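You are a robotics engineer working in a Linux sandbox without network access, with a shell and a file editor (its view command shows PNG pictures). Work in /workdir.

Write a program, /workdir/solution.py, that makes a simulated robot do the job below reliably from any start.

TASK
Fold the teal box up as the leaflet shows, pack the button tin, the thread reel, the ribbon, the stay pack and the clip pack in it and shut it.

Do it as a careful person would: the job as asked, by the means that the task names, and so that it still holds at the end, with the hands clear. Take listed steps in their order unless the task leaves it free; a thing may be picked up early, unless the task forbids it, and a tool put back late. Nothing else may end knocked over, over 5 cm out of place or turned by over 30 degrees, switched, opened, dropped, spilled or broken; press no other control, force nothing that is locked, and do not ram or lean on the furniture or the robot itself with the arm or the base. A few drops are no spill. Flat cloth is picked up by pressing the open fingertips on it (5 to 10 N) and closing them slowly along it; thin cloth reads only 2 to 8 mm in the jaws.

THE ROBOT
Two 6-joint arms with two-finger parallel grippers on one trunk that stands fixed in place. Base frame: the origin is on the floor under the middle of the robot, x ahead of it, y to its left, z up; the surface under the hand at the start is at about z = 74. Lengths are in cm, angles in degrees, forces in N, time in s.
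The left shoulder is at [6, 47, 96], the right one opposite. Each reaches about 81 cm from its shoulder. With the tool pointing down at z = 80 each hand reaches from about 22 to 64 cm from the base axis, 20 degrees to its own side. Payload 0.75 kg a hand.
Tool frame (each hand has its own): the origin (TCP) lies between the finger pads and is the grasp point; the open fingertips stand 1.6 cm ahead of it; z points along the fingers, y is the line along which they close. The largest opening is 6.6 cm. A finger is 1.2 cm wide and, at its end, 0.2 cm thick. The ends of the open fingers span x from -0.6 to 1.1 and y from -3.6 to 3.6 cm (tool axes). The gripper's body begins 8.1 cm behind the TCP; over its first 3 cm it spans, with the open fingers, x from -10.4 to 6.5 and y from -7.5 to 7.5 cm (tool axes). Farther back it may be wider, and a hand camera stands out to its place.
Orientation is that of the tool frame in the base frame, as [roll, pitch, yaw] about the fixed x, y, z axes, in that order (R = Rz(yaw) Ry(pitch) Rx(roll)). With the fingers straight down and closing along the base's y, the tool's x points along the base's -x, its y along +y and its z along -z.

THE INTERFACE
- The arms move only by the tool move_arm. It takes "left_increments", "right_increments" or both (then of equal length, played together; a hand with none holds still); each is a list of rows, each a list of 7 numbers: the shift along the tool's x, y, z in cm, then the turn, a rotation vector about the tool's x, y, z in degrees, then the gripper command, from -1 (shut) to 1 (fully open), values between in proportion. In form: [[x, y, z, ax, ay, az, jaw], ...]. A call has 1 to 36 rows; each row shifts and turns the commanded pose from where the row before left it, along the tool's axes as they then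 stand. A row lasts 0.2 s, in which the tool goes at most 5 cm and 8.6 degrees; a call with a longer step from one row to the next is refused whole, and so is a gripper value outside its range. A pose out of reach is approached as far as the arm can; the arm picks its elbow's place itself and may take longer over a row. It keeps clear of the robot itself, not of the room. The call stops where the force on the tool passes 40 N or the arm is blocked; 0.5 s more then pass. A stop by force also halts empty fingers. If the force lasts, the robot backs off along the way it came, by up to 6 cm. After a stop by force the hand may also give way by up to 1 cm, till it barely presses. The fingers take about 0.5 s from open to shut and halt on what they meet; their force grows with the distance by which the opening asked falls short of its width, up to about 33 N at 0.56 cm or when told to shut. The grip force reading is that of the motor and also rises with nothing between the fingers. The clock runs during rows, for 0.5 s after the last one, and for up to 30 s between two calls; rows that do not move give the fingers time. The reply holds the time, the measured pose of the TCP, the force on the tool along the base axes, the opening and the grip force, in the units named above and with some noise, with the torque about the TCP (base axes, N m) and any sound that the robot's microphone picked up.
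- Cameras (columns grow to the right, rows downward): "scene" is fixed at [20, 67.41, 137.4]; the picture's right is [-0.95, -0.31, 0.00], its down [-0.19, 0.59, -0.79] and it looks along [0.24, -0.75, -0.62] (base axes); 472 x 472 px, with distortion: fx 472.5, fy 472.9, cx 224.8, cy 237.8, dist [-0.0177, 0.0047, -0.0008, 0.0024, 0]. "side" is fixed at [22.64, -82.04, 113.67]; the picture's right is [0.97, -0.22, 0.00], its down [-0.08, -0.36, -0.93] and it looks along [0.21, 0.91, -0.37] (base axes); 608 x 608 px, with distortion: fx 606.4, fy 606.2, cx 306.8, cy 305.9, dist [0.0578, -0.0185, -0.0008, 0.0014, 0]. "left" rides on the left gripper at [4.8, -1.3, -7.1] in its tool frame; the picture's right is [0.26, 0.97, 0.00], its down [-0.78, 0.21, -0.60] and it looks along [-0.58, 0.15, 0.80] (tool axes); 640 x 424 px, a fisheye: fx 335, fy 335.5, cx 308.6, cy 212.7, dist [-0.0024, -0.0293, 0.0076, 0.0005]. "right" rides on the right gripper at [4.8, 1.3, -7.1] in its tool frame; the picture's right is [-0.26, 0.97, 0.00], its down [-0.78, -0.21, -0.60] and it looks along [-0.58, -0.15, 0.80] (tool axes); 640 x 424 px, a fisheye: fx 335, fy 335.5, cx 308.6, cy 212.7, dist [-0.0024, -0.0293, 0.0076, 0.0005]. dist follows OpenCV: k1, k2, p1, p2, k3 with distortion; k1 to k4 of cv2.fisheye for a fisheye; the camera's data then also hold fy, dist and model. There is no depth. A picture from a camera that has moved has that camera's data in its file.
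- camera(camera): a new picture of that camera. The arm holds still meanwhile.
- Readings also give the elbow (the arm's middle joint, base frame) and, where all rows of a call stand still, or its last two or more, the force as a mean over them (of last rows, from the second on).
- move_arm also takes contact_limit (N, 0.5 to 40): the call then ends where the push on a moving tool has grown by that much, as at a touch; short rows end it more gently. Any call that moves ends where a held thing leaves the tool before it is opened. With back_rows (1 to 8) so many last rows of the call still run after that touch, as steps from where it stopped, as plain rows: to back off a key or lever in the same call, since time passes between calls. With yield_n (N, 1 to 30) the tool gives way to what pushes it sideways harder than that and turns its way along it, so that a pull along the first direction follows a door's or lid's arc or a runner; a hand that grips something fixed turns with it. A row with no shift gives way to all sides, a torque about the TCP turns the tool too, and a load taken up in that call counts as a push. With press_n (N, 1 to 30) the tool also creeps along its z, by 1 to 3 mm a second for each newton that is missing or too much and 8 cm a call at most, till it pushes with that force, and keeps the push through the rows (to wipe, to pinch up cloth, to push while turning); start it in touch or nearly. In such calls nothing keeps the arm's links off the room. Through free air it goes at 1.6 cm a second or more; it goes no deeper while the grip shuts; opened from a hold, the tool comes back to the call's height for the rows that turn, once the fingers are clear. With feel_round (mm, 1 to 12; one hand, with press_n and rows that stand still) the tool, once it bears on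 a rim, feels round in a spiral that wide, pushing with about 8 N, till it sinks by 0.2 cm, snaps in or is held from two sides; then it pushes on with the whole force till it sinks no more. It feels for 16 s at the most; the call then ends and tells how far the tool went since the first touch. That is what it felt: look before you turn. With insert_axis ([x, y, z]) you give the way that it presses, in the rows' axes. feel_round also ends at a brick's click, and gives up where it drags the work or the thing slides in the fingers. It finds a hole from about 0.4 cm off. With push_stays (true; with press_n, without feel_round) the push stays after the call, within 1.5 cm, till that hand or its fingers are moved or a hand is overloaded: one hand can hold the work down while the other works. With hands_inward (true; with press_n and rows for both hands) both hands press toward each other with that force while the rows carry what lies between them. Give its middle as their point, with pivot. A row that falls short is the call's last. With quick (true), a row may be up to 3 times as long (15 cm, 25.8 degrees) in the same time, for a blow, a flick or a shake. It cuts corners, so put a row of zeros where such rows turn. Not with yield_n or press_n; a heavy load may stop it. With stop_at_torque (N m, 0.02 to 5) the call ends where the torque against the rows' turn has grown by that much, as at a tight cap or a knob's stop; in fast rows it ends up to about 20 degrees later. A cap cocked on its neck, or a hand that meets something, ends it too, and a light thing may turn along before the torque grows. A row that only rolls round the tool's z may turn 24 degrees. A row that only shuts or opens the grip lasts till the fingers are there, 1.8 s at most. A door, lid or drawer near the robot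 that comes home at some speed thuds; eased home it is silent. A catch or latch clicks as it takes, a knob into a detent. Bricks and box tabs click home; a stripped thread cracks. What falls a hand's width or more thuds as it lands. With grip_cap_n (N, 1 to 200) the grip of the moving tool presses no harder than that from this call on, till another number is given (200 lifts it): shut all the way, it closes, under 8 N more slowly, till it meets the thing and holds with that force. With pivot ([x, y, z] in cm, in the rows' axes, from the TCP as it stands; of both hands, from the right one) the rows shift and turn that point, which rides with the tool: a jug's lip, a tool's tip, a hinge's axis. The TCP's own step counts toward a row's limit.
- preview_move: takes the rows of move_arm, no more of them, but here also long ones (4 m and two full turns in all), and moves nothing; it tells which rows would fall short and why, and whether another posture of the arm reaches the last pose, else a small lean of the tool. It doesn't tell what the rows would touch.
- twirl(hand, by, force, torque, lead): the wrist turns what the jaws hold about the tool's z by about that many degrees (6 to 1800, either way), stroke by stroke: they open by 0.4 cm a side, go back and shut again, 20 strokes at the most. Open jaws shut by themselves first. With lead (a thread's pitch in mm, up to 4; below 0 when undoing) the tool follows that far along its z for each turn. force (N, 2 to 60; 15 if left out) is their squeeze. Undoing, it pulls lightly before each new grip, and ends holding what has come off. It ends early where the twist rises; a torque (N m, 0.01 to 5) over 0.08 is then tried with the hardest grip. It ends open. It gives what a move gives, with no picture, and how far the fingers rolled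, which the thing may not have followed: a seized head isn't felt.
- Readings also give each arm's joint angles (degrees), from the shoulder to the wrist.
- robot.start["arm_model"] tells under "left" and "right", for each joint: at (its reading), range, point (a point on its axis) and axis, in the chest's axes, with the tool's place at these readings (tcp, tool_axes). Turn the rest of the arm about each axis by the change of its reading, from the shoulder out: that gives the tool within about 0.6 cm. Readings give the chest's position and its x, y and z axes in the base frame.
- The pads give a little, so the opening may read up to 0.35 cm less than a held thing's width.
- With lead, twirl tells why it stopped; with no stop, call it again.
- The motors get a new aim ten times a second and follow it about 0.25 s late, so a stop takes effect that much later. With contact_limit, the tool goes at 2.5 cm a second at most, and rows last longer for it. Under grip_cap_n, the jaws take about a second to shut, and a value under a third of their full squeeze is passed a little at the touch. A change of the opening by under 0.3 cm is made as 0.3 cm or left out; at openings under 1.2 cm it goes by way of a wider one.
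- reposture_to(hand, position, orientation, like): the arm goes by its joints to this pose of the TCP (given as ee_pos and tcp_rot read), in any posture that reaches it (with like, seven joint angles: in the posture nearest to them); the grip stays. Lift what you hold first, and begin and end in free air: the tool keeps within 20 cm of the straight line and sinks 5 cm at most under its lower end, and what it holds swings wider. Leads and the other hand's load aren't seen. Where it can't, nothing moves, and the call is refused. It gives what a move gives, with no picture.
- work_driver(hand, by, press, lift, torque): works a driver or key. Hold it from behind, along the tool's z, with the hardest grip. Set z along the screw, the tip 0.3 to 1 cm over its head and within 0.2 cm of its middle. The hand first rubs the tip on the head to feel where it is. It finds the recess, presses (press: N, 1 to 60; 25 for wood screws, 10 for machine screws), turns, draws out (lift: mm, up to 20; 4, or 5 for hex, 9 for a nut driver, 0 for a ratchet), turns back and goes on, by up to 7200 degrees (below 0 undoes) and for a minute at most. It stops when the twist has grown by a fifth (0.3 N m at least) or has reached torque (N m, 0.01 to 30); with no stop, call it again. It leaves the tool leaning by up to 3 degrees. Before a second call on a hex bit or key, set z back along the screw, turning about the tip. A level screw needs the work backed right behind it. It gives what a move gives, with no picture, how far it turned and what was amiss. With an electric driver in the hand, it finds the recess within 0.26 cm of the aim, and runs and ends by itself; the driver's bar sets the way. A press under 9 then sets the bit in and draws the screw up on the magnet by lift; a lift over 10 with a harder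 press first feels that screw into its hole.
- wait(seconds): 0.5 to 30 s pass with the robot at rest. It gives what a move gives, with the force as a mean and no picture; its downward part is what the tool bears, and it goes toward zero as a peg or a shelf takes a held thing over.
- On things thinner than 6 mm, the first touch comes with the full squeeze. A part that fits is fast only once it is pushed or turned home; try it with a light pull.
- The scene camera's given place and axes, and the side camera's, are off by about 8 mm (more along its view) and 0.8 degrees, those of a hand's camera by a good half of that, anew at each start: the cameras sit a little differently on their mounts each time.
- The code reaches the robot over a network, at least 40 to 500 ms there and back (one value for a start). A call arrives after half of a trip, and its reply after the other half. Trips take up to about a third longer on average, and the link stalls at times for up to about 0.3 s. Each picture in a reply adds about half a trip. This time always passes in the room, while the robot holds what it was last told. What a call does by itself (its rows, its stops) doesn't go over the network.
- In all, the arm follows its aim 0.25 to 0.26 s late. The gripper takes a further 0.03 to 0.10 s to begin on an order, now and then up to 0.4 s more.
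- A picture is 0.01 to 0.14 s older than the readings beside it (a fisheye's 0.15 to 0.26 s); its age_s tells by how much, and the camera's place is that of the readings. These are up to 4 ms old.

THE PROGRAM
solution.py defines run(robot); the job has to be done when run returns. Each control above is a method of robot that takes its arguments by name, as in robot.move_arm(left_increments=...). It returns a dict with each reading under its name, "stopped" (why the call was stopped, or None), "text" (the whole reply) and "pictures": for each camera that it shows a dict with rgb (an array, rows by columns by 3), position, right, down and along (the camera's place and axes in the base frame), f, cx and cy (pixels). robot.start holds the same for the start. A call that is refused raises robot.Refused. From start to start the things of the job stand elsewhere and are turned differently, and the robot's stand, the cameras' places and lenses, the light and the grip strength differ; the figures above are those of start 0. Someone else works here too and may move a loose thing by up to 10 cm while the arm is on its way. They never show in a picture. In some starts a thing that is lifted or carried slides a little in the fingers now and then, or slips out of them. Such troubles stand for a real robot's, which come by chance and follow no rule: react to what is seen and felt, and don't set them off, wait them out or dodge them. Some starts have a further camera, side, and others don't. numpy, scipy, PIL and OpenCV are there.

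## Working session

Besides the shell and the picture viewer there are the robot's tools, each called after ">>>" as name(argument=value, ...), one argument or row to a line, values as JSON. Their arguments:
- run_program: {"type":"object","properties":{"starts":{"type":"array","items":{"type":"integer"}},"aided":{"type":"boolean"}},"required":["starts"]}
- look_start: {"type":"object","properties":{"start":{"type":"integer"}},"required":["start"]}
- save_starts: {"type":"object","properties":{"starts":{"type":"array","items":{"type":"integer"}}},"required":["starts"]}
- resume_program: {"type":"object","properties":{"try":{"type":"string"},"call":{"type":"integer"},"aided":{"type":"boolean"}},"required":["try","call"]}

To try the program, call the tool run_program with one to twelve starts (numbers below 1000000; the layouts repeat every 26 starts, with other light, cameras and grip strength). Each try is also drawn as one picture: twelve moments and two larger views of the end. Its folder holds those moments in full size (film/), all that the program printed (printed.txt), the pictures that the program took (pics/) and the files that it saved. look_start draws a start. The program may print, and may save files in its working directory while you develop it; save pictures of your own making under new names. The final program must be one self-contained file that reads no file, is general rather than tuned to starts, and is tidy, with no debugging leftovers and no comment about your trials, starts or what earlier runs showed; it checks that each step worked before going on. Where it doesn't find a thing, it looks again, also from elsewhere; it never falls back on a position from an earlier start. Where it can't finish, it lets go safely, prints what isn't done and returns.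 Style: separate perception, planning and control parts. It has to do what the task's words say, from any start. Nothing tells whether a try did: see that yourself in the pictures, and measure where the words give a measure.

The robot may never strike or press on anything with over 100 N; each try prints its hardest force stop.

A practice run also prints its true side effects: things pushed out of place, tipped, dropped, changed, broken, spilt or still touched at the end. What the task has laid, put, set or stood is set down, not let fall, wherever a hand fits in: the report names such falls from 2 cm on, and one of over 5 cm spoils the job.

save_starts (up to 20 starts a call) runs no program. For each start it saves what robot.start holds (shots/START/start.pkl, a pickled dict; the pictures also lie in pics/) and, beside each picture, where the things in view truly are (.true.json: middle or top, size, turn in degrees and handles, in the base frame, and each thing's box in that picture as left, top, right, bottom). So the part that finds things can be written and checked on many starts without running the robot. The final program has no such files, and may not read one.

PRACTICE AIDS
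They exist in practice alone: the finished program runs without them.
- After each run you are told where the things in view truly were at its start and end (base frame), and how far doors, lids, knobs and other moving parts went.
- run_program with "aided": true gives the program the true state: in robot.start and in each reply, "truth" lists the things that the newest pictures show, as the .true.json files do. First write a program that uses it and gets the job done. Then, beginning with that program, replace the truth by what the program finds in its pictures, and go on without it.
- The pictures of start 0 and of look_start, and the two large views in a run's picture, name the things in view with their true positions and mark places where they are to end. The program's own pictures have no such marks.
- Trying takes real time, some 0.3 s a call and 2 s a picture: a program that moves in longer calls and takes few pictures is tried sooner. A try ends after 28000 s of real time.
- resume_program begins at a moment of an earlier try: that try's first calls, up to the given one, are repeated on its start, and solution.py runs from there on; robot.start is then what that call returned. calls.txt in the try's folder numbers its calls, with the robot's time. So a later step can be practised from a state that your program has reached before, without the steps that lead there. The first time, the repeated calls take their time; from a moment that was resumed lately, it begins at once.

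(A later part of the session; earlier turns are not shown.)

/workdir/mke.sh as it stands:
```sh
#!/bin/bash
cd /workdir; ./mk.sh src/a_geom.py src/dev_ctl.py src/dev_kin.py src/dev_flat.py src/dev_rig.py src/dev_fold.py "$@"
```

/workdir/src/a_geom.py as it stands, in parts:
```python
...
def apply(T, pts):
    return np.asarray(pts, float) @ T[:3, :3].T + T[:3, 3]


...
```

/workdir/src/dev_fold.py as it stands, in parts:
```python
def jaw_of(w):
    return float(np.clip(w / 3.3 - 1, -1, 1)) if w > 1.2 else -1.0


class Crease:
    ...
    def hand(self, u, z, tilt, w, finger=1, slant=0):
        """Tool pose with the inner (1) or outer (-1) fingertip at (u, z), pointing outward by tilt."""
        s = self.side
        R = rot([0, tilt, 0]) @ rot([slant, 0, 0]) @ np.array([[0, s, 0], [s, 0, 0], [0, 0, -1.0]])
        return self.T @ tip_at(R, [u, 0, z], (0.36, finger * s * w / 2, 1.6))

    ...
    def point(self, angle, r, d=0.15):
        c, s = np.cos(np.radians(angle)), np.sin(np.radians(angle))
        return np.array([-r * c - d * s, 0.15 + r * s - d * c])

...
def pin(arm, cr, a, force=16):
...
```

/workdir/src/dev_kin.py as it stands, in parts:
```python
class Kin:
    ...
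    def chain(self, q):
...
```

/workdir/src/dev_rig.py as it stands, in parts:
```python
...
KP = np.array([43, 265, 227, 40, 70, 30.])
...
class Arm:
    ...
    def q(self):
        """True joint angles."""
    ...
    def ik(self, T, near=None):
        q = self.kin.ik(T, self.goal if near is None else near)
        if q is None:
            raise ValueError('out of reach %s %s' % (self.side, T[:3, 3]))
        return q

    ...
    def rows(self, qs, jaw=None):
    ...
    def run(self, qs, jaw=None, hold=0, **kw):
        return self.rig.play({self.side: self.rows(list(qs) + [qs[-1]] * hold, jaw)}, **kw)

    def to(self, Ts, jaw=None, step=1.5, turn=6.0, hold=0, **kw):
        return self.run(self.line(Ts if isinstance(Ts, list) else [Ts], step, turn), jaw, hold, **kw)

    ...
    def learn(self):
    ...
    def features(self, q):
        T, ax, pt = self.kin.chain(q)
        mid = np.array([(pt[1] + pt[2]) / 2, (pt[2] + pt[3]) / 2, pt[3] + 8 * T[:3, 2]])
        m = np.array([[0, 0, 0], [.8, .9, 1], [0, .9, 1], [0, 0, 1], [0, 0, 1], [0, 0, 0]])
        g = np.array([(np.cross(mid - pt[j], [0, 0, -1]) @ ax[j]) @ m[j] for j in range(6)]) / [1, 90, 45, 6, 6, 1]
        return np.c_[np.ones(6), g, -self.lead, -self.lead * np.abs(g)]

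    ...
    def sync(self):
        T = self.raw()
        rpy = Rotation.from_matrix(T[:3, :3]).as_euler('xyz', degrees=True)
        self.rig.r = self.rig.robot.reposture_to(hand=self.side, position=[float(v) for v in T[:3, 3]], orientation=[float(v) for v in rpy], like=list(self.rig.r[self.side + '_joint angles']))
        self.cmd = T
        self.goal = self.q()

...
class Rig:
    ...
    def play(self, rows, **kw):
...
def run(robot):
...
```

```bash
cd /workdir; cat src/a_geom.py src/dev_ctl.py src/dev_kin.py
```

```text
import numpy as np
import cv2
from scipy.spatial.transform import Rotation
from scipy.optimize import least_squares


def unit(v):
    v = np.asarray(v, float)
    return v / np.linalg.norm(v)


def rot(vec_deg):
    return Rotation.from_rotvec(np.asarray(vec_deg, float), degrees=True).as_matrix()


def rotvec(R):
    return Rotation.from_matrix(R).as_rotvec(degrees=True)


def pose(R=None, p=(0, 0, 0)):
    T = np.eye(4)
    if R is not None:
        T[:3, :3] = R
    T[:3, 3] = p
    return T


def inv(T):
    return pose(T[:3, :3].T, -T[:3, :3].T @ T[:3, 3])


def apply(T, pts):
    return np.asarray(pts, float) @ T[:3, :3].T + T[:3, 3]


class View:
    """One picture with its camera model; T is the camera's pose."""

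    def __init__(self, pic):
        self.rgb = np.asarray(pic["rgb"])
        axes = np.array([pic["right"], pic["down"], pic["along"]], float).T
        self.T = pose(Rotation.from_matrix(axes).as_matrix(), pic["position"])
        self.f = np.array([pic["f"], pic.get("fy", pic["f"])], float)
        self.c = np.array([pic["cx"], pic["cy"]], float)
        self.dist = np.array(pic.get("dist", np.zeros(5)), float)
        self.fisheye = pic.get("model") == "fisheye"

    def project(self, pts, T=None):
        q = apply(inv(self.T if T is None else T), pts)
        x, y, z = q[..., 0], q[..., 1], q[..., 2]
        k = self.dist
        if self.fisheye:
            r = np.hypot(x, y) + 1e-9
            t = np.minimum(np.arctan2(r, z), 1.5)
            t2 = t * t
            s = t * (1 + t2 * (k[0] + t2 * (k[1] + t2 * (k[2] + t2 * k[3])))) / r
            u, v = x * s, y * s
        else:
            z = np.maximum(z, 1e-3)
            x, y = np.clip(x / z, -1.5, 1.5), np.clip(y / z, -1.5, 1.5)
            r2 = x * x + y * y
            s = 1 + r2 * (k[0] + r2 * (k[1] + r2 * k[4]))
            u = x * s + 2 * k[2] * x * y + k[3] * (r2 + 2 * x * x)
            v = y * s + k[2] * (r2 + 2 * y * y) + 2 * k[3] * x * y
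        return np.stack([u, v], -1) * self.f + self.c

    def rays(self, px, T=None):
        px = np.asarray(px, float).reshape(-1, 1, 2)
        K = np.array([[self.f[0], 0, self.c[0]], [0, self.f[1], self.c[1]], [0, 0, 1]])
        if self.fisheye:
            n = cv2.fisheye.undistortPoints(px, K, self.dist[:4])
        else:
            n = cv2.undistortPoints(px, K, self.dist)
        d = np.c_[n.reshape(-1, 2), np.ones(len(px))]
        d /= np.linalg.norm(d, axis=1, keepdims=True)
        return d @ (self.T if T is None else T)[:3, :3].T

    def on_plane(self, px, z, T=None):
        T = self.T if T is None else T
        d = self.rays(px, T)
        return T[:3, 3] + d * ((z - T[2, 3]) / d[:, 2:3])


def tcp_of(r, side):
    return pose(Rotation.from_euler('xyz', r[side + '_tcp_rot'], degrees=True).as_matrix(), r[side + '_ee_pos'])


def rows_between(A, B, jaw, step=3.0, turn=7.0, n=None):
    d = np.linalg.norm(B[:3, 3] - A[:3, 3])
    rv = rotvec(A[:3, :3].T @ B[:3, :3])
    n = n or max(1, int(np.ceil(max(d / step, np.linalg.norm(rv) / turn))))
    rows = []
    for i in range(n):
        R = A[:3, :3] @ rot(rv * i / n)
        rows.append([float(v) for v in (*(R.T @ (B[:3, 3] - A[:3, 3]) / n), *(rv / n), jaw)])
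    return rows


def aim(z, x_hint):
    z = unit(z)
    x = unit(np.asarray(x_hint, float) - z * np.dot(z, x_hint))
    return np.array([x, np.cross(z, x), z]).T


class Kin:
    """Ideal ViperX-like chain, angles as the readings give them (six joints)."""
    UP, FORE, HAND = 30.594, 30.0, 19.98
    LO = np.array([-175, -104, 2, -175, -105, -175.])
    HI = np.array([175, 70, 178, 175, 126, 175.])
    TOOL = np.array([[0, 0, 1.], [0, 1, 0], [-1, 0, 0]])

    def __init__(self, side):
        self.s = 1 if side == 'left' else -1
        self.base = np.array([6.0, 47.0 * self.s, 96.0])

    def chain(self, q):
        s = self.s
        R0 = rot([0, 0, -s * q[0]])
        R1 = R0 @ rot([0, q[1], 0])
        elbow = self.base + R1 @ np.array([6.0, 0, 30.0])
        R2 = R1 @ rot([0, q[2] - 90, 0])
        wrist = elbow + R2[:, 0] * self.FORE
        R4 = R2 @ rot([-s * q[3], 0, 0]) @ rot([0, q[4], 0])
        T = pose(R4 @ rot([-s * q[5], 0, 0]) @ self.TOOL, wrist + R4[:, 0] * self.HAND)
        axes = np.array([[0, 0, -s], R1[:, 1], R1[:, 1], -s * R2[:, 0], R4[:, 1], -s * R4[:, 0]])
        return T, axes, np.array([self.base, self.base, elbow, wrist, wrist, wrist])

    def fk(self, q):
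        return self.chain(q)[0]

    def ik(self, T, near=None):
        s = self.s
        w = T[:3, 3] - T[:3, 2] * self.HAND - self.base
        d = np.linalg.norm(w)
        if d > self.UP + self.FORE - 0.01:
            return None
        az = np.degrees(np.arctan2(w[1], w[0]))
        el = np.degrees(np.arctan2(w[2], np.hypot(w[0], w[1])))
        a = np.degrees(np.arccos((self.UP**2 + d * d - self.FORE**2) / (2 * self.UP * d)))
        b = np.degrees(np.arccos((self.FORE**2 + d * d - self.UP**2) / (2 * self.FORE * d)))
        q1 = 78.69 - el - a
        q2 = 90 - q1 - el + b
        M = (rot([0, 0, az]) @ rot([0, q1 + q2 - 90, 0])).T @ T[:3, :3] @ self.TOOL.T
        e = Rotation.from_matrix(M).as_euler('XYX', degrees=True)
        sols = [np.array([-s * az, q1, q2, *(np.array([-s * (e[0] + f), e[1] * (1 - f / 90), -s * (e[2] + f)]) + 180) % 360 - 180]) for f in (0, 180)]
        if near is None:
            return sols[0]
        return min(sols, key=lambda q: np.abs(q - near).sum())
```

```bash
cd /workdir; cat src/dev_rig.py src/dev_fold.py exp/e9.py
```

```text
import pickle
LOG = []
LAG = np.array([[0, 0, 0.12, 0], [0.1, 1.0, 0.3, 0.45], [0, 0.25, 0.3, 0.1], [0, 0.1, 0.15, 0], [0, 0.1, 0.22, 0], [0, 0, 0.2, 0]])
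LAG_SD = np.array([[.08, 0, .06, 0], [.25, .25, .15, .2], [.2, .2, .12, .12], [.1, .2, .1, .1], [.1, .15, .1, .1], [.1, 0, .1, 0]])
KP = np.array([43, 265, 227, 40, 70, 30.])
CAL = {1: ([0.058, -0.061, -0.037, 0.078, 0.031, -2.759], [-0.387, -0.185, 0.366, 1.299, -0.847, 1.426],
           [[0.2591, -0.7769, -0.5739, 4.5398], [0.9659, 0.2084, 0.1539, -0.5631], [0.0, -0.5941, 0.8044, -6.0429], [0.0, 0.0, 0.0, 1.0]],
           [[-0.257, -0.7752, -0.577, 4.5711], [0.9664, -0.2064, -0.1531, 1.7366], [-0.0004, -0.597, 0.8022, -7.0121], [0.0, 0.0, 0.0, 1.0]])}
ABBR = {'left side': 'LS', 'right side': 'RS', 'left front ear': 'LFE', 'right front ear': 'RFE', 'left back ear': 'LBE', 'right back ear': 'RBE',
        'front wall': 'FW', 'wall top': 'WT', 'inner wall': 'IW', 'back wall': 'BW', 'lid': 'LID', 'left lid wing': 'LW', 'right lid wing': 'RW', 'lid flap': 'FL'}


def tool(az, tilt, roll=0):
    """Tool pointing to azimuth az, tilted from straight down; roll 0 has the camera underneath/behind."""
    return rot([0, 0, az]) @ rot([0, 180 - tilt, 0]) @ rot([0, 0, roll])


def tip_at(R, p, off=(0.36, 0, 1.6)):
    return pose(R, np.asarray(p, float) - R @ np.asarray(off, float))


class Arm:
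    def __init__(self, rig, side):
        self.rig, self.side, self.kin = rig, side, Kin(side)
        self.dq = np.zeros(6)
        self.mount = None
        self.cmd = self.raw()
        self.goal = self.q()
        self.lead = np.zeros(6)
        self.lag = LAG.copy()
        self.cov = np.array([np.diag(v**2) for v in LAG_SD])
        self.bias = np.zeros(6)
        self.force = np.zeros(3)
        self.jaw = rig.r[side + '_width'] / 3.3 - 1

    def raw(self):
        return tcp_of(self.rig.r, self.side)

    def q(self):
        """True joint angles."""
        q = np.delete(self.rig.r[self.side + '_joint angles'], 2)
        T0, ax, pt = self.kin.chain(q)
        T = self.raw()
        J = np.c_[np.cross(ax, T0[:3, 3] - pt) * np.pi / 180 / 0.02, ax / 0.05].T
        e = np.r_[(T[:3, 3] - T0[:3, 3]) / 0.02, rotvec(T[:3, :3] @ T0[:3, :3].T) / 0.05]
        return q + np.linalg.solve(J.T @ J + np.eye(6) / 0.04**2, J.T @ e) + self.dq

    def now(self):
        return self.kin.fk(self.q())

    def ik(self, T, near=None):
        q = self.kin.ik(T, self.goal if near is None else near)
        if q is None:
            raise ValueError('out of reach %s %s' % (self.side, T[:3, 3]))
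        return q

    def line(self, Ts, step=1.5, turn=6.0):
        qs, A, q = [], self.kin.fk(self.goal), self.goal
        for B in Ts:
            rv = rotvec(A[:3, :3].T @ B[:3, :3])
            n = max(1, int(np.ceil(max(np.linalg.norm(B[:3, 3] - A[:3, 3]) / step, np.linalg.norm(rv) / turn) - 1e-6)))
            for i in range(1, n + 1):
                q = self.ik(pose(A[:3, :3] @ rot(rv * i / n), A[:3, 3] + (B[:3, 3] - A[:3, 3]) * i / n), q)
                qs.append(q)
            A = B
        return qs

    def swing(self, T, step=3.0, turn=6.0):
        q1 = self.kin.ik(T)
        n = 1
        while True:
            qs = [self.goal + (q1 - self.goal) * i / n for i in range(n + 1)]
            P = [self.kin.fk(q) for q in qs]
            worst = max(max(np.linalg.norm(b[:3, 3] - a[:3, 3]) / step, np.linalg.norm(rotvec(a[:3, :3].T @ b[:3, :3])) / turn) for a, b in zip(P, P[1:]))
            if worst <= 1:
                return qs[1:]
            n = max(n + 1, int(n * worst))

    def rows(self, qs, jaw=None):
        out = []
        jaws = np.broadcast_to(self.jaw if jaw is None else jaw, len(qs))
        for q, j in zip(qs, jaws):
            self.lead = np.clip(self.lead + (q - self.goal) / 0.15, -1, 1)
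            self.goal = q
            self.off = (self.lag * self.features(q)).sum(1) + self.bias
            T, ax, pt = self.kin.chain(q)
            self.push = np.degrees(np.cross(ax, (apply(T, [0.36, 0, 1.6]) - pt) / 100) @ self.force / KP)
            self.lead = np.clip(self.lead, -1, 1)
            B = self.kin.fk(q - self.dq - self.off + self.push)
            D = inv(self.cmd) @ B
            rv = rotvec(D[:3, :3])
            k = min(1, 8.5 / (np.linalg.norm(rv) + 1e-9), 4.9 / (np.linalg.norm(D[:3, 3]) + 1e-9))
            out.append([float(v) for v in (*D[:3, 3] * k, *rv * k, j)])
            self.cmd = self.cmd @ pose(rot(rv * k), D[:3, 3] * k)
            self.jaw = float(j)
        return out

    def run(self, qs, jaw=None, hold=0, **kw):
        return self.rig.play({self.side: self.rows(list(qs) + [qs[-1]] * hold, jaw)}, **kw)

    def to(self, Ts, jaw=None, step=1.5, turn=6.0, hold=0, **kw):
        return self.run(self.line(Ts if isinstance(Ts, list) else [Ts], step, turn), jaw, hold, **kw)

    def fly(self, T, jaw=None):
        self.run(self.swing(T), jaw, hold=1)
        self.learn()

    def learn(self):
        F, e = self.features(self.goal), self.q() - self.goal
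        LOG.append(('lag', self.side, F, e + self.off, self.goal.copy()))
        for j in np.flatnonzero(np.abs(self.lead) > 0.99):
            Pf = self.cov[j] @ F[j]
            k = Pf / (F[j] @ Pf + 0.12**2)
            self.lag[j] += k * np.clip(e[j], -1, 1)
            self.cov[j] += np.diag(LAG_SD[j]**2) * 0.03 - np.outer(k, Pf)

    def features(self, q):
        T, ax, pt = self.kin.chain(q)
        mid = np.array([(pt[1] + pt[2]) / 2, (pt[2] + pt[3]) / 2, pt[3] + 8 * T[:3, 2]])
        m = np.array([[0, 0, 0], [.8, .9, 1], [0, .9, 1], [0, 0, 1], [0, 0, 1], [0, 0, 0]])
        g = np.array([(np.cross(mid - pt[j], [0, 0, -1]) @ ax[j]) @ m[j] for j in range(6)]) / [1, 90, 45, 6, 6, 1]
        return np.c_[np.ones(6), g, -self.lead, -self.lead * np.abs(g)]

    def settle(self, tol=0.12, tries=3):
        for _ in range(tries):
            want = self.goal
            if np.linalg.norm(self.now()[:3, 3] - self.kin.fk(want)[:3, 3]) < tol:
                break
            self.learn()
            self.goal = self.q()
            self.run([want])

    def press(self, F, n=2):
        rows, F0 = [], self.force.copy()
        for i in range(1, n + 1):
            self.force = F0 + (np.asarray(F, float) - F0) * i / n
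            rows += self.rows([self.goal])
        return self.rig.play({self.side: rows})

    def sync(self):
        T = self.raw()
        rpy = Rotation.from_matrix(T[:3, :3]).as_euler('xyz', degrees=True)
        self.rig.r = self.rig.robot.reposture_to(hand=self.side, position=[float(v) for v in T[:3, 3]], orientation=[float(v) for v in rpy], like=list(self.rig.r[self.side + '_joint angles']))
        self.cmd = T
        self.goal = self.q()

    def err(self):
        return self.now()[:3, 3] - self.kin.fk(self.goal)[:3, 3]


class Rig:
    def __init__(self, robot):
        np.set_printoptions(precision=2, suppress=True, linewidth=200)
        self.robot = robot
        self.r = robot.start
        self.arm = {s: Arm(self, s) for s in ('left', 'right')}
        self.L, self.R = self.arm['left'], self.arm['right']
        self.calls = 0

    def play(self, rows, **kw):
        n = max(len(v) for v in rows.values())
        for s in rows:
            rows[s] += [[0, 0, 0, 0, 0, 0, self.arm[s].jaw]] * (n - len(rows[s]))
        for i in range(0, n, 36):
            self.r = r = self.robot.move_arm(**{s + '_increments': v[i:i + 36] for s, v in rows.items()}, **kw)
            self.calls += 1
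            extra = [l for l in r['text'].split('\n') if not l.startswith(('t:', 'left_', 'right_', 'chest', 'left joints', 'right joints', 'truth', 'stops so far'))]
            if extra:
                print('   !!', r['t'], extra)
            if r['stopped'] or 'out of reach' in r['text']:
                for s in rows:
                    a = self.arm[s]
                    a.cmd, a.goal = a.raw(), a.q()
                    a.lead *= 0
                if 'out of reach' in r['text']:
                    raise ValueError('short')
                return False
        for s in rows:
            a = self.arm[s]
            LOG.append(('move', s, a.goal.copy(), a.q(), a.lead.copy(), a.bias.copy(), a.cmd.copy(), r['t']))
        return True

    def snap(self, cam):
        r = self.robot.camera(camera=cam)
        self.calls += 1
        LOG.append(('pic', cam, r['pictures'][cam], {k: v for k, v in self.r.items() if k != 'pictures'}, r.get('truth')))
        if 'truth' in r:
            self.r['truth'] = r['truth']
        v = View(r['pictures'][cam])
        if cam in self.arm:
            a = self.arm[cam]
            v.C = inv(a.raw()) @ v.T
            v.q = a.q() - a.dq
            if a.mount is not None:
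                v.T = a.now() @ a.mount
        return v

    def things(self):
        t = self.r['truth']
        return {x['name']: x for x in (t['things'] if isinstance(t, dict) else t)}

    def box(self):
        th = self.things()
        b = th['teal box']
        return pose(rot([0, 0, b['yaw']]), [*b['centre'][:2], 74])

    def say(self, tag, a=None):
        th = self.things()
        b = th.get('teal box', {})
        ang = ' '.join('%s%.1f' % (ABBR[n[9:]], t['now']) for n, t in th.items() if n[9:] in ABBR and abs(t['now']) > 0.25)
        more = '' if a is None else 'tip %s err %s w %.2f' % (apply(inv(self.B) @ a.now(), [0.36, 0, 1.6]), self.B[:3, :3].T @ a.err(), self.r[a.side + '_width'])
        print('%s t%.0f' % (tag, self.r['t']), more, '| box', b.get('centre'), b.get('yaw'), b.get('tilt'), '|', ang)

    def calibrate(self, B):
        self.B = B
        for s, sg in (('left', 1), ('right', -1)):
            self.arm[s].sync()
        for s, sg in (('left', 1), ('right', -1)):
            a = self.arm[s]
            obs = []
            for az, tilt, roll, p in ((-50, 25, 0, (34, 6, 90)), (-25, 30, 60, (33, 3, 87)), (-85, 35, -60, (42, 8, 86))):
                a.fly(pose(tool(az * sg, tilt, roll * sg), [p[0], p[1] * sg + 2, p[2]]), 1)
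                v = self.snap(s)
                if a.mount is None:
                    a.mount, e, n = fit_mount(v, v.C, 6.6)
                    v.T = a.now() @ a.mount
                T, i = fit_flat(v, B)
                obs.append((v, i))
            def res(x):
                return np.concatenate([((v.project(i['W'], a.kin.fk(v.q + x) @ a.mount) - i['tg']) * i['nn']).sum(1) / 3 for v, i in obs] + [x / [0.7, 0.7, 0.7, 2, 1.5, 3]])
            r = least_squares(res, np.zeros(6))
            a.goal = a.goal + r.x
            a.dq = r.x
            print(s, 'dq', a.dq, 'rms', 3 * np.sqrt((r.fun**2).mean()), [i['n'] for v, i in obs], 'bias', a.bias)
            if s == 'left':
                a.fly(pose(tool(-50, 25, 0), [30, 26, 92]))
            else:
                a.fly(pose(tool(50, 25, 0), [32, -18, 92]))

    def preset(self, B, k, sync=True):
        self.B = B
        for a, dq, m in zip((self.L, self.R), CAL[k][:2], CAL[k][2:]):
            a.dq = np.array(dq); a.mount = np.array(m); a.goal = a.q()
            if sync:
                a.sync()

    def save(self):
        pickle.dump(LOG, open('log.pkl', 'wb'))


def run(robot):
    g = Rig(robot)
    try:
        work(g)
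    except Exception:
        import traceback
        print(traceback.format_exc()[-600:])
    finally:
        g.save()


def jaw_of(w):
    return float(np.clip(w / 3.3 - 1, -1, 1)) if w > 1.2 else -1.0


class Crease:
    """A hinge line on the table seen end-on: u runs inward, z up."""

    def __init__(self, B, point, inward, length, side):
        u = np.array([*inward, 0.0])
        self.T = B @ pose(np.array([u, np.cross([0, 0, 1], u), [0, 0, 1]]).T, [*point, 0])
        self.length, self.side = length, side

    def hand(self, u, z, tilt, w, finger=1, slant=0):
        """Tool pose with the inner (1) or outer (-1) fingertip at (u, z), pointing outward by tilt."""
        s = self.side
        R = rot([0, tilt, 0]) @ rot([slant, 0, 0]) @ np.array([[0, s, 0], [s, 0, 0], [0, 0, -1.0]])
        return self.T @ tip_at(R, [u, 0, z], (0.36, finger * s * w / 2, 1.6))

    def tips(self, T, w):
        return apply(inv(self.T) @ T, [[0.36, k * self.side * w / 2, 1.6] for k in (1, -1)])[:, [0, 2]]

    def point(self, angle, r, d=0.15):
        c, s = np.cos(np.radians(angle)), np.sin(np.radians(angle))
        return np.array([-r * c - d * s, 0.15 + r * s - d * c])

    def width(self, a, tilt, angle):
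        """Opening at which the outer finger touches the panel, the inner tip being pinned at a."""
        t = np.radians(tilt)
        out, up = np.array([-np.cos(t), np.sin(t)]), np.array([np.sin(t), np.cos(t)])
        pts = np.array([self.point(angle, r) for r in np.linspace(0, self.length, 91)]) - [a, 0.3 + 0.2 * np.sin(t)]
        h = pts @ up
        ok = h >= min(0, h.max())
        return (pts @ out - 0.092 * h)[ok].max(), h[-1]


def stroke_plan(cr, a, start, top, max_tilt):
    """(tilt, opening, angle) along a stroke: the edge rides on the pad, then slides up it."""
    h0 = cr.width(a, -2, start)[1]
    out = []
    for angle in np.linspace(start, top, int((top - start) / 4) + 2)[1:]:
        e = cr.point(angle, cr.length) - [a, 0.3]
        tilt = np.degrees(np.arctan2(e[1], -e[0]) - np.arcsin(np.clip(h0 / np.linalg.norm(e), -1, 1)))
        if out:
            tilt = max(tilt, out[-1][0] + 1.2)
        if tilt > max_tilt:
            if angle - max_tilt < 58:
                break
            tilt = max_tilt
        out.append((tilt, cr.width(a, tilt, angle)[0], angle))
    return out


def pin(arm, cr, a, force=16):
    arm.to(cr.hand(a, 0.9, -2.2, 6.6), 1, step=1.0)
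    arm.learn()
    rows = arm.rows(arm.line([cr.hand(a, 0.3, -2.2, 6.6)], step=0.3))
    for k in (0.5, 1):
        arm.force = np.array([0, 0, -force * k])
        rows += arm.rows([arm.goal])
    arm.rig.play({arm.side: rows})


def stroke(g, arm, cr, a, start, top, name):
    width = lambda: g.r[arm.side + '_width']
    force = lambda: g.r[arm.side + '_gripper_force']
    ang = lambda: g.things().get('teal box ' + name, {}).get('now')
    z = lambda t: 0.3 + 0.2 * np.sin(np.radians(max(t, 0)))
    w0 = cr.width(a, -2.2, start)[0]
    follow(arm, [(cr.hand(a, 0.3, -2.2, max(w, w0 - 0.2)), w) for w in np.linspace(6.6, w0 - 0.8, 5)[1:]], grip_cap_n=12)
    w1, f1, a1 = width(), force(), ang()
    plan = stroke_plan(cr, a, start, top, 33)
    if plan[-1][2] < top:
        plan = stroke_plan(cr, a, start, top, 46)
    d = min(w1 - w0, 0)
    path = [(cr.hand(a, z(t), t, w + d * (1 - i / len(plan))), max(1.3, w + d * (1 - i / len(plan)) - 0.6)) for i, (t, w, _) in enumerate(plan)]
    follow(arm, path + path[-1:] * (3 if plan[-1][2] > 120 else 0))
    t, w, an = plan[-1]
    print(' ', name, 'a %.1f w0 %.2f/%.2f f%.0f' % (a, w0, w1, f1), a1, '-> tilt %.0f w %.2f/%.2f f%.0f ang %.0f/%s' % (t, w, width(), force(), an, ang()), cr.tips(arm.now(), width())[0], end=' ')
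    n = max(6, int(t / 5), int((6.6 - w) / 0.5))
    follow(arm, [(cr.hand(a, z(tt), tt, ww), ww) for tt, ww in zip(np.interp(np.arange(1, n + 1), [0, 2, n], [t, t, -2.2]), np.interp(np.arange(1, n + 1), [0, n], [w + 0.3, 6.6]))])
    th = g.things()['teal box']
    print('kept', ang(), th['centre'][:2], th['yaw'])
    return an


def unpin(arm, cr, a, z=1.2):
    arm.force = np.zeros(3)
    arm.to(cr.hand(a, z, -2.2, 6.6), step=0.5)


def together(g, paths, jaws={}, **kw):
    n = max(len(p) for p in paths.values())
    return g.play({a.side: a.rows(list(p) + [p[-1] if len(p) else a.goal] * (n - len(p)), jaws.get(a)) for a, p in paths.items()}, **kw)


def yaw_of(T):
    return np.degrees(np.arctan2(T[1, 0], T[0, 0]))


def drag(g, B, goal, force=5):
    grips = {g.L: (tool(-75, 25, 0), (0, 18)), g.R: (tool(60, 42, 0), (0, -10))}
    def at(a, T, z):
        R, p = grips[a]
        return tip_at(R, apply(T, [*p, 0.3 + z]), (0.85, 0, 1.6))
    together(g, {a: a.swing(at(a, B, 8)) for a in grips}, {a: -1 for a in grips})
    for z in (0.8, 0):
        together(g, {a: a.line([at(a, B, z)], step=1.2 if z else 0.4) for a in grips})
        if z:
            for a in grips: a.learn()
    n = int(max(np.linalg.norm(at(a, B, 0)[:3, 3] - at(a, goal, 0)[:3, 3]) for a in grips) / 0.8) + 2
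    Ts = [pose(rot([0, 0, yaw_of(B) + (yaw_of(goal) - yaw_of(B)) * k]), B[:3, 3] + (goal[:3, 3] - B[:3, 3]) * k) for k in np.linspace(0, 1, n + 1)]
    rows = {}
    for a in grips:
        a.force = np.array([0, 0, -force], float)
        rows[a.side] = a.rows([a.goal] * 2)
        for T0, T1 in zip(Ts, Ts[1:]):
            d = at(a, T1, 0)[:3, 3] - at(a, T0, 0)[:3, 3]
            a.force = force * (0.5 * d / (np.linalg.norm(d) + 0.02) - [0, 0, 1])
            rows[a.side] += a.rows([a.ik(at(a, T1, 0))])
    g.play(rows)
    print('drag err', [a.err() for a in grips])
    for a in grips:
        a.force = np.zeros(3)
        a.goal = a.q()
    together(g, {a: a.line([pose(None, (0, 0, z)) @ a.now() for z in (0.5, 8)]) for a in grips})


def fold_side(g, arm, k, y):
    name, ln = ('left side', 'right side')[k > 0], 4.51
    make = lambda: Crease(g.box(), (9.65 * k, y), (-k, 0), ln, -k)
    arm.fly(make().hand(1.5, 7, -2, 6.6), 1)
    for _ in range(7):
        cr, r = make(), g.things()['teal box ' + name]['now']
        a = min(3.2, 6.6 - 0.55 - ln * np.cos(np.radians(r)))
        pin(arm, cr, a)
        an = stroke(g, arm, cr, a, r, 30 if r < 2.5 else 144, name)
        unpin(arm, cr, a)
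        g.snap(arm.side)
        if an > 140 and g.things()['teal box ' + name]['now'] > 72:
            break
    unpin(arm, cr, a, 7)


def hold(g, arm, p, R, force=14):
    at = lambda z: tip_at(R, apply(g.box(), [*p, 0.3 + z]), (0.85, 0, 1.6))
    arm.fly(at(7), -1)
    arm.to(at(0.7), step=1.2); arm.learn()
    arm.to(at(0), step=0.4)
    arm.press([0, 0, -force])


def let_go(arm, z=8):
    arm.force = np.zeros(3)
    arm.goal = arm.q()
    arm.to([pose(None, (0, 0, h)) @ arm.now() for h in (0.5, z)])


def follow(arm, path, **kw):
    qs, jaws = [], []
    for T, w in path:
        qs.append(arm.ik(T, qs[-1] if qs else None)); jaws.append(jaw_of(w))
    return arm.run(qs, jaws, **kw)


def fold_ear(g, arm, kx, ky, lean, slant, side):
    """kx: which side wall, ky: front (-1) or back (1)."""
    name = ('left ', 'right ')[kx > 0] + ('front', 'back')[ky > 0] + ' ear'
    cr = Crease(g.box(), (9.65 * kx, 7.32 * ky), (-kx, 0), 4.51, side)
    sv = -kx * ky          # the ear's way along the crease frame's y
    z, r = 3.0, 3.0
    def at(u, v, w, zz=z):
        return pose(None, cr.T[:3, 1] * v * sv) @ cr.hand(u, zz, 0, w, 1, slant * sv), w
    u0 = -z * np.tan(np.radians(lean))
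    arm.fly(at(u0 - 2.4, r, 0, 7)[0], -1)
    arm.to(at(u0 - 2.4, r, 0)[0])
    path = [at(u, r, 0) for u in np.linspace(u0 - 2.4, -0.6, 5)[1:]]
    for ph in np.arange(10, 166, 10):
        c, s = np.cos(np.radians(ph)), np.sin(np.radians(ph))
        u, v = r * s - 0.4 * c, r * c + 0.6 * s
        w = 0 if ph < 30 else min(6.0, (ph - 20) * 0.13) if ph < 100 else max(1.4, u + 0.3 + (160 - ph) * 0.03)
        path.append(at(u, v, w))
    rep = []
    for i in range(0, len(path), 7):
        follow(arm, path[i:i + 7], grip_cap_n=6)
        th = g.things()
        rep.append([th.get('teal box ' + n, {}).get('now') for n in (name, name.split()[0] + ' side')])
    follow(arm, [at(u + (3.2 - u) * k, v + 1.0 * k, 1.4 + 4.6 * k) for k in np.linspace(0, 1, 6)[1:]] + [at(3.2 + k, v + 1 + 3.0 * k, 6, z + 1.2 * k) for k in (0.33, 0.67, 1)] + [at(4.2, v + 4, 6, z + h) for h in (2.5, 4, 5.5)])
    th = g.things()
    print(name, rep, 'kept', [th.get('teal box ' + n, {}).get('now') for n in (name, name.split()[0] + ' side')], th['teal box']['centre'], th['teal box']['yaw'])

def work(g):
    L, R = g.L, g.R
    B = pose(rot([0, 0, -2.07]), [39.86, 4.31, 74])
    g.preset(B, 1)
    L.fly(pose(tool(-50, 25, 0), [36, 16, 92]))
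    drag(g, B, pose(None, [43, 16.5, 74])); g.say('dragged')
    R.fly(pose(tool(50, 25, 0), [34, -15, 90]))
    fold_side(g, L, -1, 4)
    g.snap('left')
    fold_side(g, L, 1, 6)
    g.snap('left')
    drag(g, g.box(), pose(None, [43, 3, 74])); g.say('dragged')
    g.snap('left'); g.snap('right')
```

```bash
cd /workdir; cat src/dev_flat.py; cat dev.py; cat t_lag.py; cat t_log.py; cat mont.py; cat runs/020_start1/printed.txt; ls runs/020_start1 runs/020_start1/pics
```

```text
from scipy.ndimage import map_coordinates
HALF = [(0, -17.06), (3.2, -17.06), None, (4.0, -17.36), (6.7, -17.36), None, (7.5, -17.05), (9.11, -17.05), (9.37, -13.2), None,
        (10.0, -13.05), (13.0, -13.05), (13.98, -11.05), (13.97, -7.6), None, (14.16, -7.2), (14.16, 7.2), None,
        (13.94, 7.6), (13.96, 10.45), (12.96, 12.45), (10.0, 12.45), None, (10.7, 13.42), (11.75, 14.67), (12.86, 16.7), (12.84, 24.23), (9.43, 25.55), None,
        (8.58, 26.7), (7.5, 29.96), (0, 29.97)]
SLOT = [(3.6, -6.68), (7.1, -6.68), None, (7.1, -7.12), (3.6, -7.12)]


def _outline():
    P, N = [], []
    for a, b in zip(HALF, HALF[1:]):
        if a and b:
            for m in (1, -1):
                A, B = np.array(a) * [m, 1], np.array(b) * [m, 1]
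                L = np.linalg.norm(B - A)
                d = (B - A) / L
                for t in np.arange(0.3, L - 0.2, 0.3):
                    P.append([*(A + d * t), 0.3])
                    N.append([m * d[1], -m * d[0], 0])
    return np.array(P), np.array(N)


FP, FN = _outline()


def fit_flat(v, B, T0=None, ranges=(40, 30, 20, 10, 6, 4, 4), prior=0.3):
    P, N = FP, FN
    rgb = v.rgb.astype(np.float32)
    teal = rgb[..., 1] - rgb[..., 0]
    br = rgb.mean(-1)
    T = (v.T if T0 is None else T0).copy()
    Ts = T.copy()
    W = apply(B, P)
    for rng in ranges:
        px = v.project(W, T)
        n = v.project(apply(B, P + 0.05 * N), T) - px
        tt = v.project(apply(B, P + 0.05 * np.cross([0, 0, 1], N)), T) - px
        tt /= np.linalg.norm(tt, axis=1, keepdims=True) + 1e-9
        n -= tt * (n * tt).sum(1, keepdims=True)
        n /= np.linalg.norm(n, axis=1, keepdims=True) + 1e-9
        s = np.arange(-rng - 4, rng + 4.01, 0.5)
        S = px[:, None] + s[None, :, None] * n[:, None]
        pr = map_coordinates(teal, [S[..., 1], S[..., 0]], order=1, cval=np.nan)
        pb = map_coordinates(br, [S[..., 1], S[..., 0]], order=1, cval=np.nan)
        g = np.nan_to_num(pr[:, 6:-10] + pr[:, 7:-9] - pr[:, 9:-7] - pr[:, 10:-6])
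        g = g * np.nan_to_num(pb[:, 16:] > 0.8 * pb[:, :-16])
        k = g.argmax(1)
        i = np.arange(len(P))
        ok = (g[i, k] > 20) & (k > 1) & (k < g.shape[1] - 2)
        kk = np.clip(k, 2, g.shape[1] - 3)
        w = np.stack([g[i, kk + j] for j in range(-2, 3)], 1)
        w = np.maximum(w - 0.6 * w.max(1, keepdims=True), 0) + 1e-6
        tg = px + (s[kk + 8] + 0.5 * (w * np.arange(-2, 3)).sum(1) / w.sum(1))[:, None] * n
        D = inv(Ts) @ T

        def res(x):
            return np.r_[((v.project(W[ok], Ts @ pose(rot(x[3:]), x[:3])) - tg[ok]) * n[ok]).sum(1), x * prior * np.array([3, 3, 3, 1, 1, 1]) * rng / 4]
        r = least_squares(res, np.r_[D[:3, 3], rotvec(D[:3, :3])], loss='cauchy', f_scale=rng / 5)
        T = Ts @ pose(rot(r.x[3:]), r.x[:3])
    good = np.abs(r.fun[:-6]) < 1.5
    return T, dict(n=int(good.sum()), e=np.median(abs(r.fun[:-6])), W=W[ok][good], tg=tg[ok][good], nn=n[ok][good])


def finger_lines(w):
    P, D, O = [], [], []
    for m in (1, -1):
        p1, p2 = np.array([0.852, m * w / 2, 1.6]), np.array([-0.133, m * w / 2, 1.6])
        for a, d, us, o in ((p1 + [0, m * 0.21, 0], np.array([0.207, m * 0.415, -1]), np.arange(0.3, 3.0, 0.15), [1, m, 0.5]),
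                            (p2, p1 - p2, np.arange(0.15, 0.86, 0.07), [0, -m, 1]),
                            (p2, np.array([-0.345, m * 0.092, -1]), np.arange(0.3, 4.0, 0.2), [-1, -m, 0])):
            for u in us:
                P.append(a + d * u); D.append(d); O.append(o)
    return np.array(P), np.array(D), np.array(O, float)


def fit_mount(v, C, w):
    P, D, O = finger_lines(w)
    x = np.zeros(6)
    for rng in (40, 25, 12, 6, 3):
        T = C @ pose(rot(x[3:]), x[:3])
        px = v.project(P, T); tt = v.project(P + 0.01 * D, T) - px; tt /= np.linalg.norm(tt, axis=1, keepdims=True)
        n = np.c_[-tt[:, 1], tt[:, 0]]; o = v.project(P + 0.01 * O, T) - px; n *= np.sign((n * o).sum(1))[:, None]
        s = np.arange(-rng - 3, rng + 3.01, 0.5); S = px[:, None] + s[None, :, None] * n[:, None]
        pr = map_coordinates(v.rgb[..., 1].astype(np.float32), [S[..., 1], S[..., 0]], order=1, mode='nearest')
        gr = pr[:, 8:-4] + pr[:, 7:-5] - pr[:, 5:-7] - pr[:, 4:-8]; gr = gr * (pr[:, :-12] < 0.7 * pr[:, 12:]) * (pr[:, :-12] < 85)
        k = gr.argmax(1); i = np.arange(len(P)); ok = (gr[i, k] > 25) & (k > 1) & (k < gr.shape[1] - 2)
        kk = np.clip(k, 2, gr.shape[1] - 3); w_ = np.stack([gr[i, kk + j] for j in range(-2, 3)], 1); w_ = np.maximum(w_ - 0.6 * w_.max(1, keepdims=True), 0) + 1e-6
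        tg = px + (s[kk + 6] + 0.5 * (w_ * np.arange(-2, 3)).sum(1) / w_.sum(1))[:, None] * n
        r = least_squares(lambda x: np.r_[((v.project(P, C @ pose(rot(x[3:]), x[:3])) - tg) * n).sum(1)[ok], x / np.array([.4, .4, .6, .3, .3, .3])], x, loss='soft_l1', f_scale=rng / 5)
        x = r.x
    return C @ pose(rot(x[3:]), x[:3]), np.median(np.abs(r.fun)), ok.sum()
import json,glob,sys,os,pickle
exec(open('/workdir/src/a_geom.py').read())
np.set_printoptions(precision=2,suppress=True,linewidth=160)
def load(path):
    path=path[:-4] if path.endswith('.png') else path
    d=json.load(open(path+'.json')); d['rgb']=cv2.imread(path+'.png')[...,::-1].copy()
    return d
from scipy.ndimage import map_coordinates
def truth(s):
    th={}
    for c in ['scene','left','right','side']:
        try:d=json.load(open(f'/workdir/shots/{s}/pics/000_{c}.true.json'))
        except: continue
        for t in d['things']: th[t['name']]=t
    return th
def true_box(s):
    th=truth(s)
    m={'teal box':(0,0),'teal box back wall':(0,9.92),'teal box front wall':(0,-9.92),'teal box wall top':(0,-12.5),'teal box left side':(-11.93,0),'teal box left front ear':(-11.9,-10.18),'teal box left back ear':(-11.9,9.87),'teal box left lid wing':(-10.92,19.6),'teal box lid':(0,19.33),'teal box inner wall':(0,-15.06),'teal box right side':(11.93,0)}
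    A=np.array([m[k] for k in m if k in th]);B=np.array([th[k]['centre'][:2] for k in m if k in th])
    a=A-A.mean(0);b=B-B.mean(0)
    ang=np.degrees(np.arctan2((a[:,0]*b[:,1]-a[:,1]*b[:,0]).sum(),(a*b).sum()))
    R=rot([0,0,ang]);p=B.mean(0)-R[:2,:2]@A.mean(0)
    return pose(R,[*p,74])
import sys,pickle,glob
exec(open('/workdir/solution.py').read())
np.set_printoptions(precision=2,suppress=True,linewidth=200)
D=[]
for f in sorted(glob.glob('runs/*/log.pkl')):
    if f[5:8] in ('014','015'): continue
    try: LOG=pickle.load(open(f,'rb'))
    except Exception as e: continue
    t=0
    for e in LOG:
        if e[0]=='move' and len(e)>7: t=e[7]
        if f[5:8]=='020' and t>70: break
        if e[0]=='lag' and e[2].shape==(6,4):
            z=apply(Kin(e[1]).fk(e[4]),[.36,0,1.6])[2]
            if z>74.6: D.append((e[1],e[2],e[3],e[4],z))
print(len(D))
for s in ('left','right'):
  for j in range(6):
    d=[x for x in D if x[0]==s and abs(x[1][j,2])>.99]
    A=np.array([x[1][j] for x in d]);b=np.array([x[2][j] for x in d])
    r=least_squares(lambda c:np.r_[A@c-b,c*0.02],np.zeros(4),loss='soft_l1',f_scale=.1)
    print(s,j,len(d),r.x,'mad %.2f'%np.median(abs(r.fun[:-4])))
    if j==1 and s=='left':
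        for sg in(1,-1): print(sorted({(round(a[1],2),round(y,1)) for a,y in zip(A.tolist(),b.tolist()) if a[2]*sg>0}))
import sys,pickle
exec(open('/workdir/solution.py').read())
np.set_printoptions(precision=2,suppress=True,linewidth=200)
LOG=pickle.load(open(f'runs/{sys.argv[1]}/log.pkl','rb'))
t0,t1=float(sys.argv[2]),float(sys.argv[3])
t=0
for e in LOG:
    if e[0]=='move':
        t=e[7]
        if t0<=t<=t1:
            k=Kin(e[1]);T=k.fk(e[3]);G=k.fk(e[2])
            dq=np.array(CAL[1][e[1]=='right']);qc=k.ik(e[6],e[3]); qc=qc+dq if qc is not None else np.zeros(6)
            print(e[1][0],'%.0f'%t,apply(T,[.36,0,1.6]),'err',apply(T,[.36,0,1.6])-apply(G,[.36,0,1.6]),'cmd-q',qc-e[3],'lead',e[4][:3],'q2 %.0f'%e[3][2])
    elif e[0]=='lag' and t0<=t<=t1: print('   learn',e[3])
#!/usr/bin/env python3
"""mont.py out cols scale files...  (file may be name:x0,y0,x1,y1)"""
import sys,cv2,numpy as np,os
out,cols,W=sys.argv[1],int(sys.argv[2]),int(sys.argv[3])
ims=[]
for f in sys.argv[4:]:
    crop=None
    if ':' in f: f,c=f.split(':'); crop=[int(v) for v in c.split(',')]
    im=cv2.imread(f)
    if crop: im=im[crop[1]:crop[3],crop[0]:crop[2]]
    s=W/im.shape[1]
    im=cv2.resize(im,None,fx=s,fy=s,interpolation=cv2.INTER_CUBIC if s>1 else cv2.INTER_AREA)
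    g=float(os.environ.get('G',1))
    if g!=1: im=(255*(im/255.)**g).astype(np.uint8)
    cv2.putText(im,os.path.basename(f)[:-4],(3,14),0,0.5,(0,255,255),1)
    ims.append(im[:,:W])
rows=[]
for i in range(0,len(ims),cols):
    r=ims[i:i+cols];H=max(x.shape[0] for x in r)
    row=np.zeros((H,W*cols,3),np.uint8)
    for j,x in enumerate(r): row[:x.shape[0],j*W:j*W+x.shape[1]]=x
    rows.append(row)
cv2.imwrite(out,np.vstack(rows))
drag err [array([0.15, 0.68, 0.07]), array([ 0.07, -0.28,  0.13])]
dragged t20  | box [43.1, 15.6, 74.2] 0.0 0 | 
  left side a 1.5 w0 6.06/5.84 f10 0.6 -> tilt 20 w 5.85/5.64 f9 ang 30/29.8 [1.43 0.35] kept 9.0 [43.1, 15.6] 0.0
  left side a 1.6 w0 5.99/5.78 f10 9.5 -> tilt 43 w 5.06/4.75 f9 ang 69/66.0 [1.24 0.45] kept 30.1 [43.3, 15.5] -1.0
   !! 70.8 ['stopped in row 30 (left hand): the held thing left the tool; the commanded pose is now the measured one']
  left side a 2.1 w0 5.84/5.21 f5 44.1 -> tilt 46 w 1.18/1.39 f5 ang 144/137.3 [1.89 0.41] kept 75.0 [43.6, 15.9] 0.0
  right side a 1.5 w0 6.06/5.48 f6 0.9 -> tilt 20 w 5.85/5.02 f0 ang 30/0.0 [1.39 0.38] kept 0.0 [42.9, 15.9] 0.0
  right side a 1.5 w0 6.06/5.84 f10 0.9 -> tilt 20 w 5.85/5.12 f0 ang 30/4.6 [1.52 0.38] kept 4.6 [42.4, 15.9] 1.0
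  right side a 1.6 w0 6.03/5.31 f3 6.0 -> tilt 44 w 5.18/4.46 f0 ang 64/27.9 [1.43 0.46] kept 23.2 [41.0, 16.0] 2.0
  right side a 1.9 w0 5.89/5.28 f4 25.4 -> tilt 44 w 4.28/3.73 f4 ang 89/74.8 [1.53 0.46] kept 35.1 [39.8, 16.0] 3.0
  right side a 2.4 w0 5.81/5.12 f2 44.5 -> tilt 33 w 1.42/1.45 f2 ang 144/117.0 [2.1  0.45] kept 63.8 [39.1, 16.2] 4.0
  right side a 3.2 w0 4.81/4.09 f3 73.2 -> tilt 24 w 2.13/1.68 f4 ang 144/113.0 [3.   0.37] kept 64.1 [37.7, 16.2] 5.0
  right side a 3.2 w0 4.78/4.19 f2 73.6 -> tilt 22 w 2.16/1.62 f3 ang 144/112.5 [2.7 0.4] kept 64.3 [36.3, 16.0] 6.0
drag err [array([ 0.37, -0.08,  0.05]), array([0.4 , 0.05, 0.05])]
dragged t199  | box [43.0, 4.3, 74.2] 2.0 0 | LFE-0.3
runs/020_start1:
calls.txt
film
film.png
log.pkl
pics
printed.txt
solution.py

runs/020_start1/pics:
000_left.json
000_left.png
000_right.json
000_right.png
000_scene.json
000_scene.png
000_side.json
000_side.png
022_left.json
022_left.png
031_left.json
031_left.png
040_left.json
040_left.png
043_left.json
043_left.png
053_left.json
053_left.png
063_left.json
063_left.png
071_left.json
071_left.png
080_left.json
080_left.png
088_left.json
088_left.png
097_left.json
097_left.png
105_left.json
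105_left.png
107_left.json
107_left.png
115_left.json
115_left.png
116_right.json
116_right.png
```

View /workdir/start0/pics/000_scene.png

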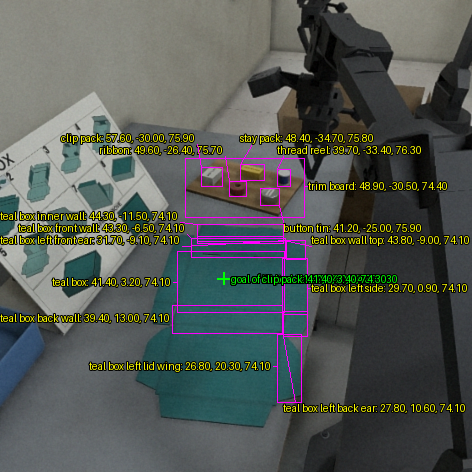

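```bash
cd /workdir; python3 - <<'E'
import re
p='src/dev_rig.py'; s=open(p).read()
s=s.replace("LAG = np.array([[0, 0, 0.12, 0], [0.1, 1.0, 0.3, 0.45], [0, 0.25, 0.3, 0.1], [0, 0.1, 0.15, 0], [0, 0.1, 0.22, 0], [0, 0, 0.2, 0]])",
"LAG = np.array([[0, 0, 0.1, 0], [-0.2, 1.35, 0.12, 0.7], [0, 0.42, 0.2, 0.2], [0, 0, 0.15, 0.2], [0, 0.2, 0.22, 0.1], [0, 0, 0.22, 0]])\nWEIGHT = np.array([1, 8.8, 4.4, 0.8, 0.8, 1])")
s=s.replace("""            self.off = (self.lag * self.features(q)).sum(1) + self.bias
            T, ax, pt = self.kin.chain(q)
            self.push = np.degrees(np.cross(ax, (apply(T, [0.36, 0, 1.6]) - pt) / 100) @ self.force / KP)
            self.lead = np.clip(self.lead, -1, 1)
""","""            T, ax, pt = self.kin.chain(q)
            torque = np.cross(ax, (apply(T, self.point) - pt) / 100) @ self.force
            self.push = np.degrees(torque / KP)
            F = self.features(q, torque)
            if self.force.any():
                F[:, 2:] *= 0.6
            self.off = (self.lag * F).sum(1) + self.bias
""")
s=s.replace("def features(self, q):","def features(self, q, torque=0):")
s=s.replace("-self.lead * np.abs(g)]","-self.lead * np.abs(g - torque / WEIGHT)]")
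s=s.replace("        self.force = np.zeros(3)\n        self.jaw","        self.force = np.zeros(3)\n        self.point = np.array([0.36, 0, 1.6])\n        self.stale = False\n        self.jaw")
s=s.replace("                    a.lead *= 0\n","                    a.lead *= 0\n                    a.stale = True\n")
s=s.replace("        self.cmd = T\n        self.goal = self.q()\n","        self.cmd = T\n        self.goal = self.q()\n        self.stale = False\n")
s=s.replace("""    def learn(self):
""","""    def learn(self):
        if self.stale:
            return self.sync()
""")
open(p,'w').write(s)
p='src/dev_fold.py'; s=open(p).read()
s=s.replace("def pin(arm, cr, a, force=16):","def pin(arm, cr, a, force=18):")
s=s.replace("""    for k in (0.5, 1):
        arm.force = np.array([0, 0, -force * k])""","""    arm.point = np.array([0.36, cr.side * 3.3, 1.6])
    for k in (0.5, 1):
        arm.force = np.array([0, 0, -force * k])""")
s=s.replace("""    arm.to(cr.hand(a, z, -2.2, 6.6), step=0.5)
""","""    arm.point = np.array([0.36, 0, 1.6])
    arm.to(cr.hand(a, z + 1.2 * arm.stale, -2.2, 6.6), step=0.5)
    if arm.stale:
        arm.sync()
""")
s=s.replace("""    qs, jaws = [], []
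    for T, w in path:
        qs.append(arm.ik(T, qs[-1] if qs else None)); jaws.append(jaw_of(w))
    return arm.run(qs, jaws, **kw)""","""    rows = []
    for T, w in path:
        arm.point[1] = np.sign(arm.point[1]) * w / 2
        rows += arm.rows([arm.ik(T)], jaw_of(w))
    return arm.rig.play({arm.side: rows}, **kw)""")
open(p,'w').write(s)
E
./mke.sh exp/e9.py; python3 -c "import solution"
```

```text
(no output)
```

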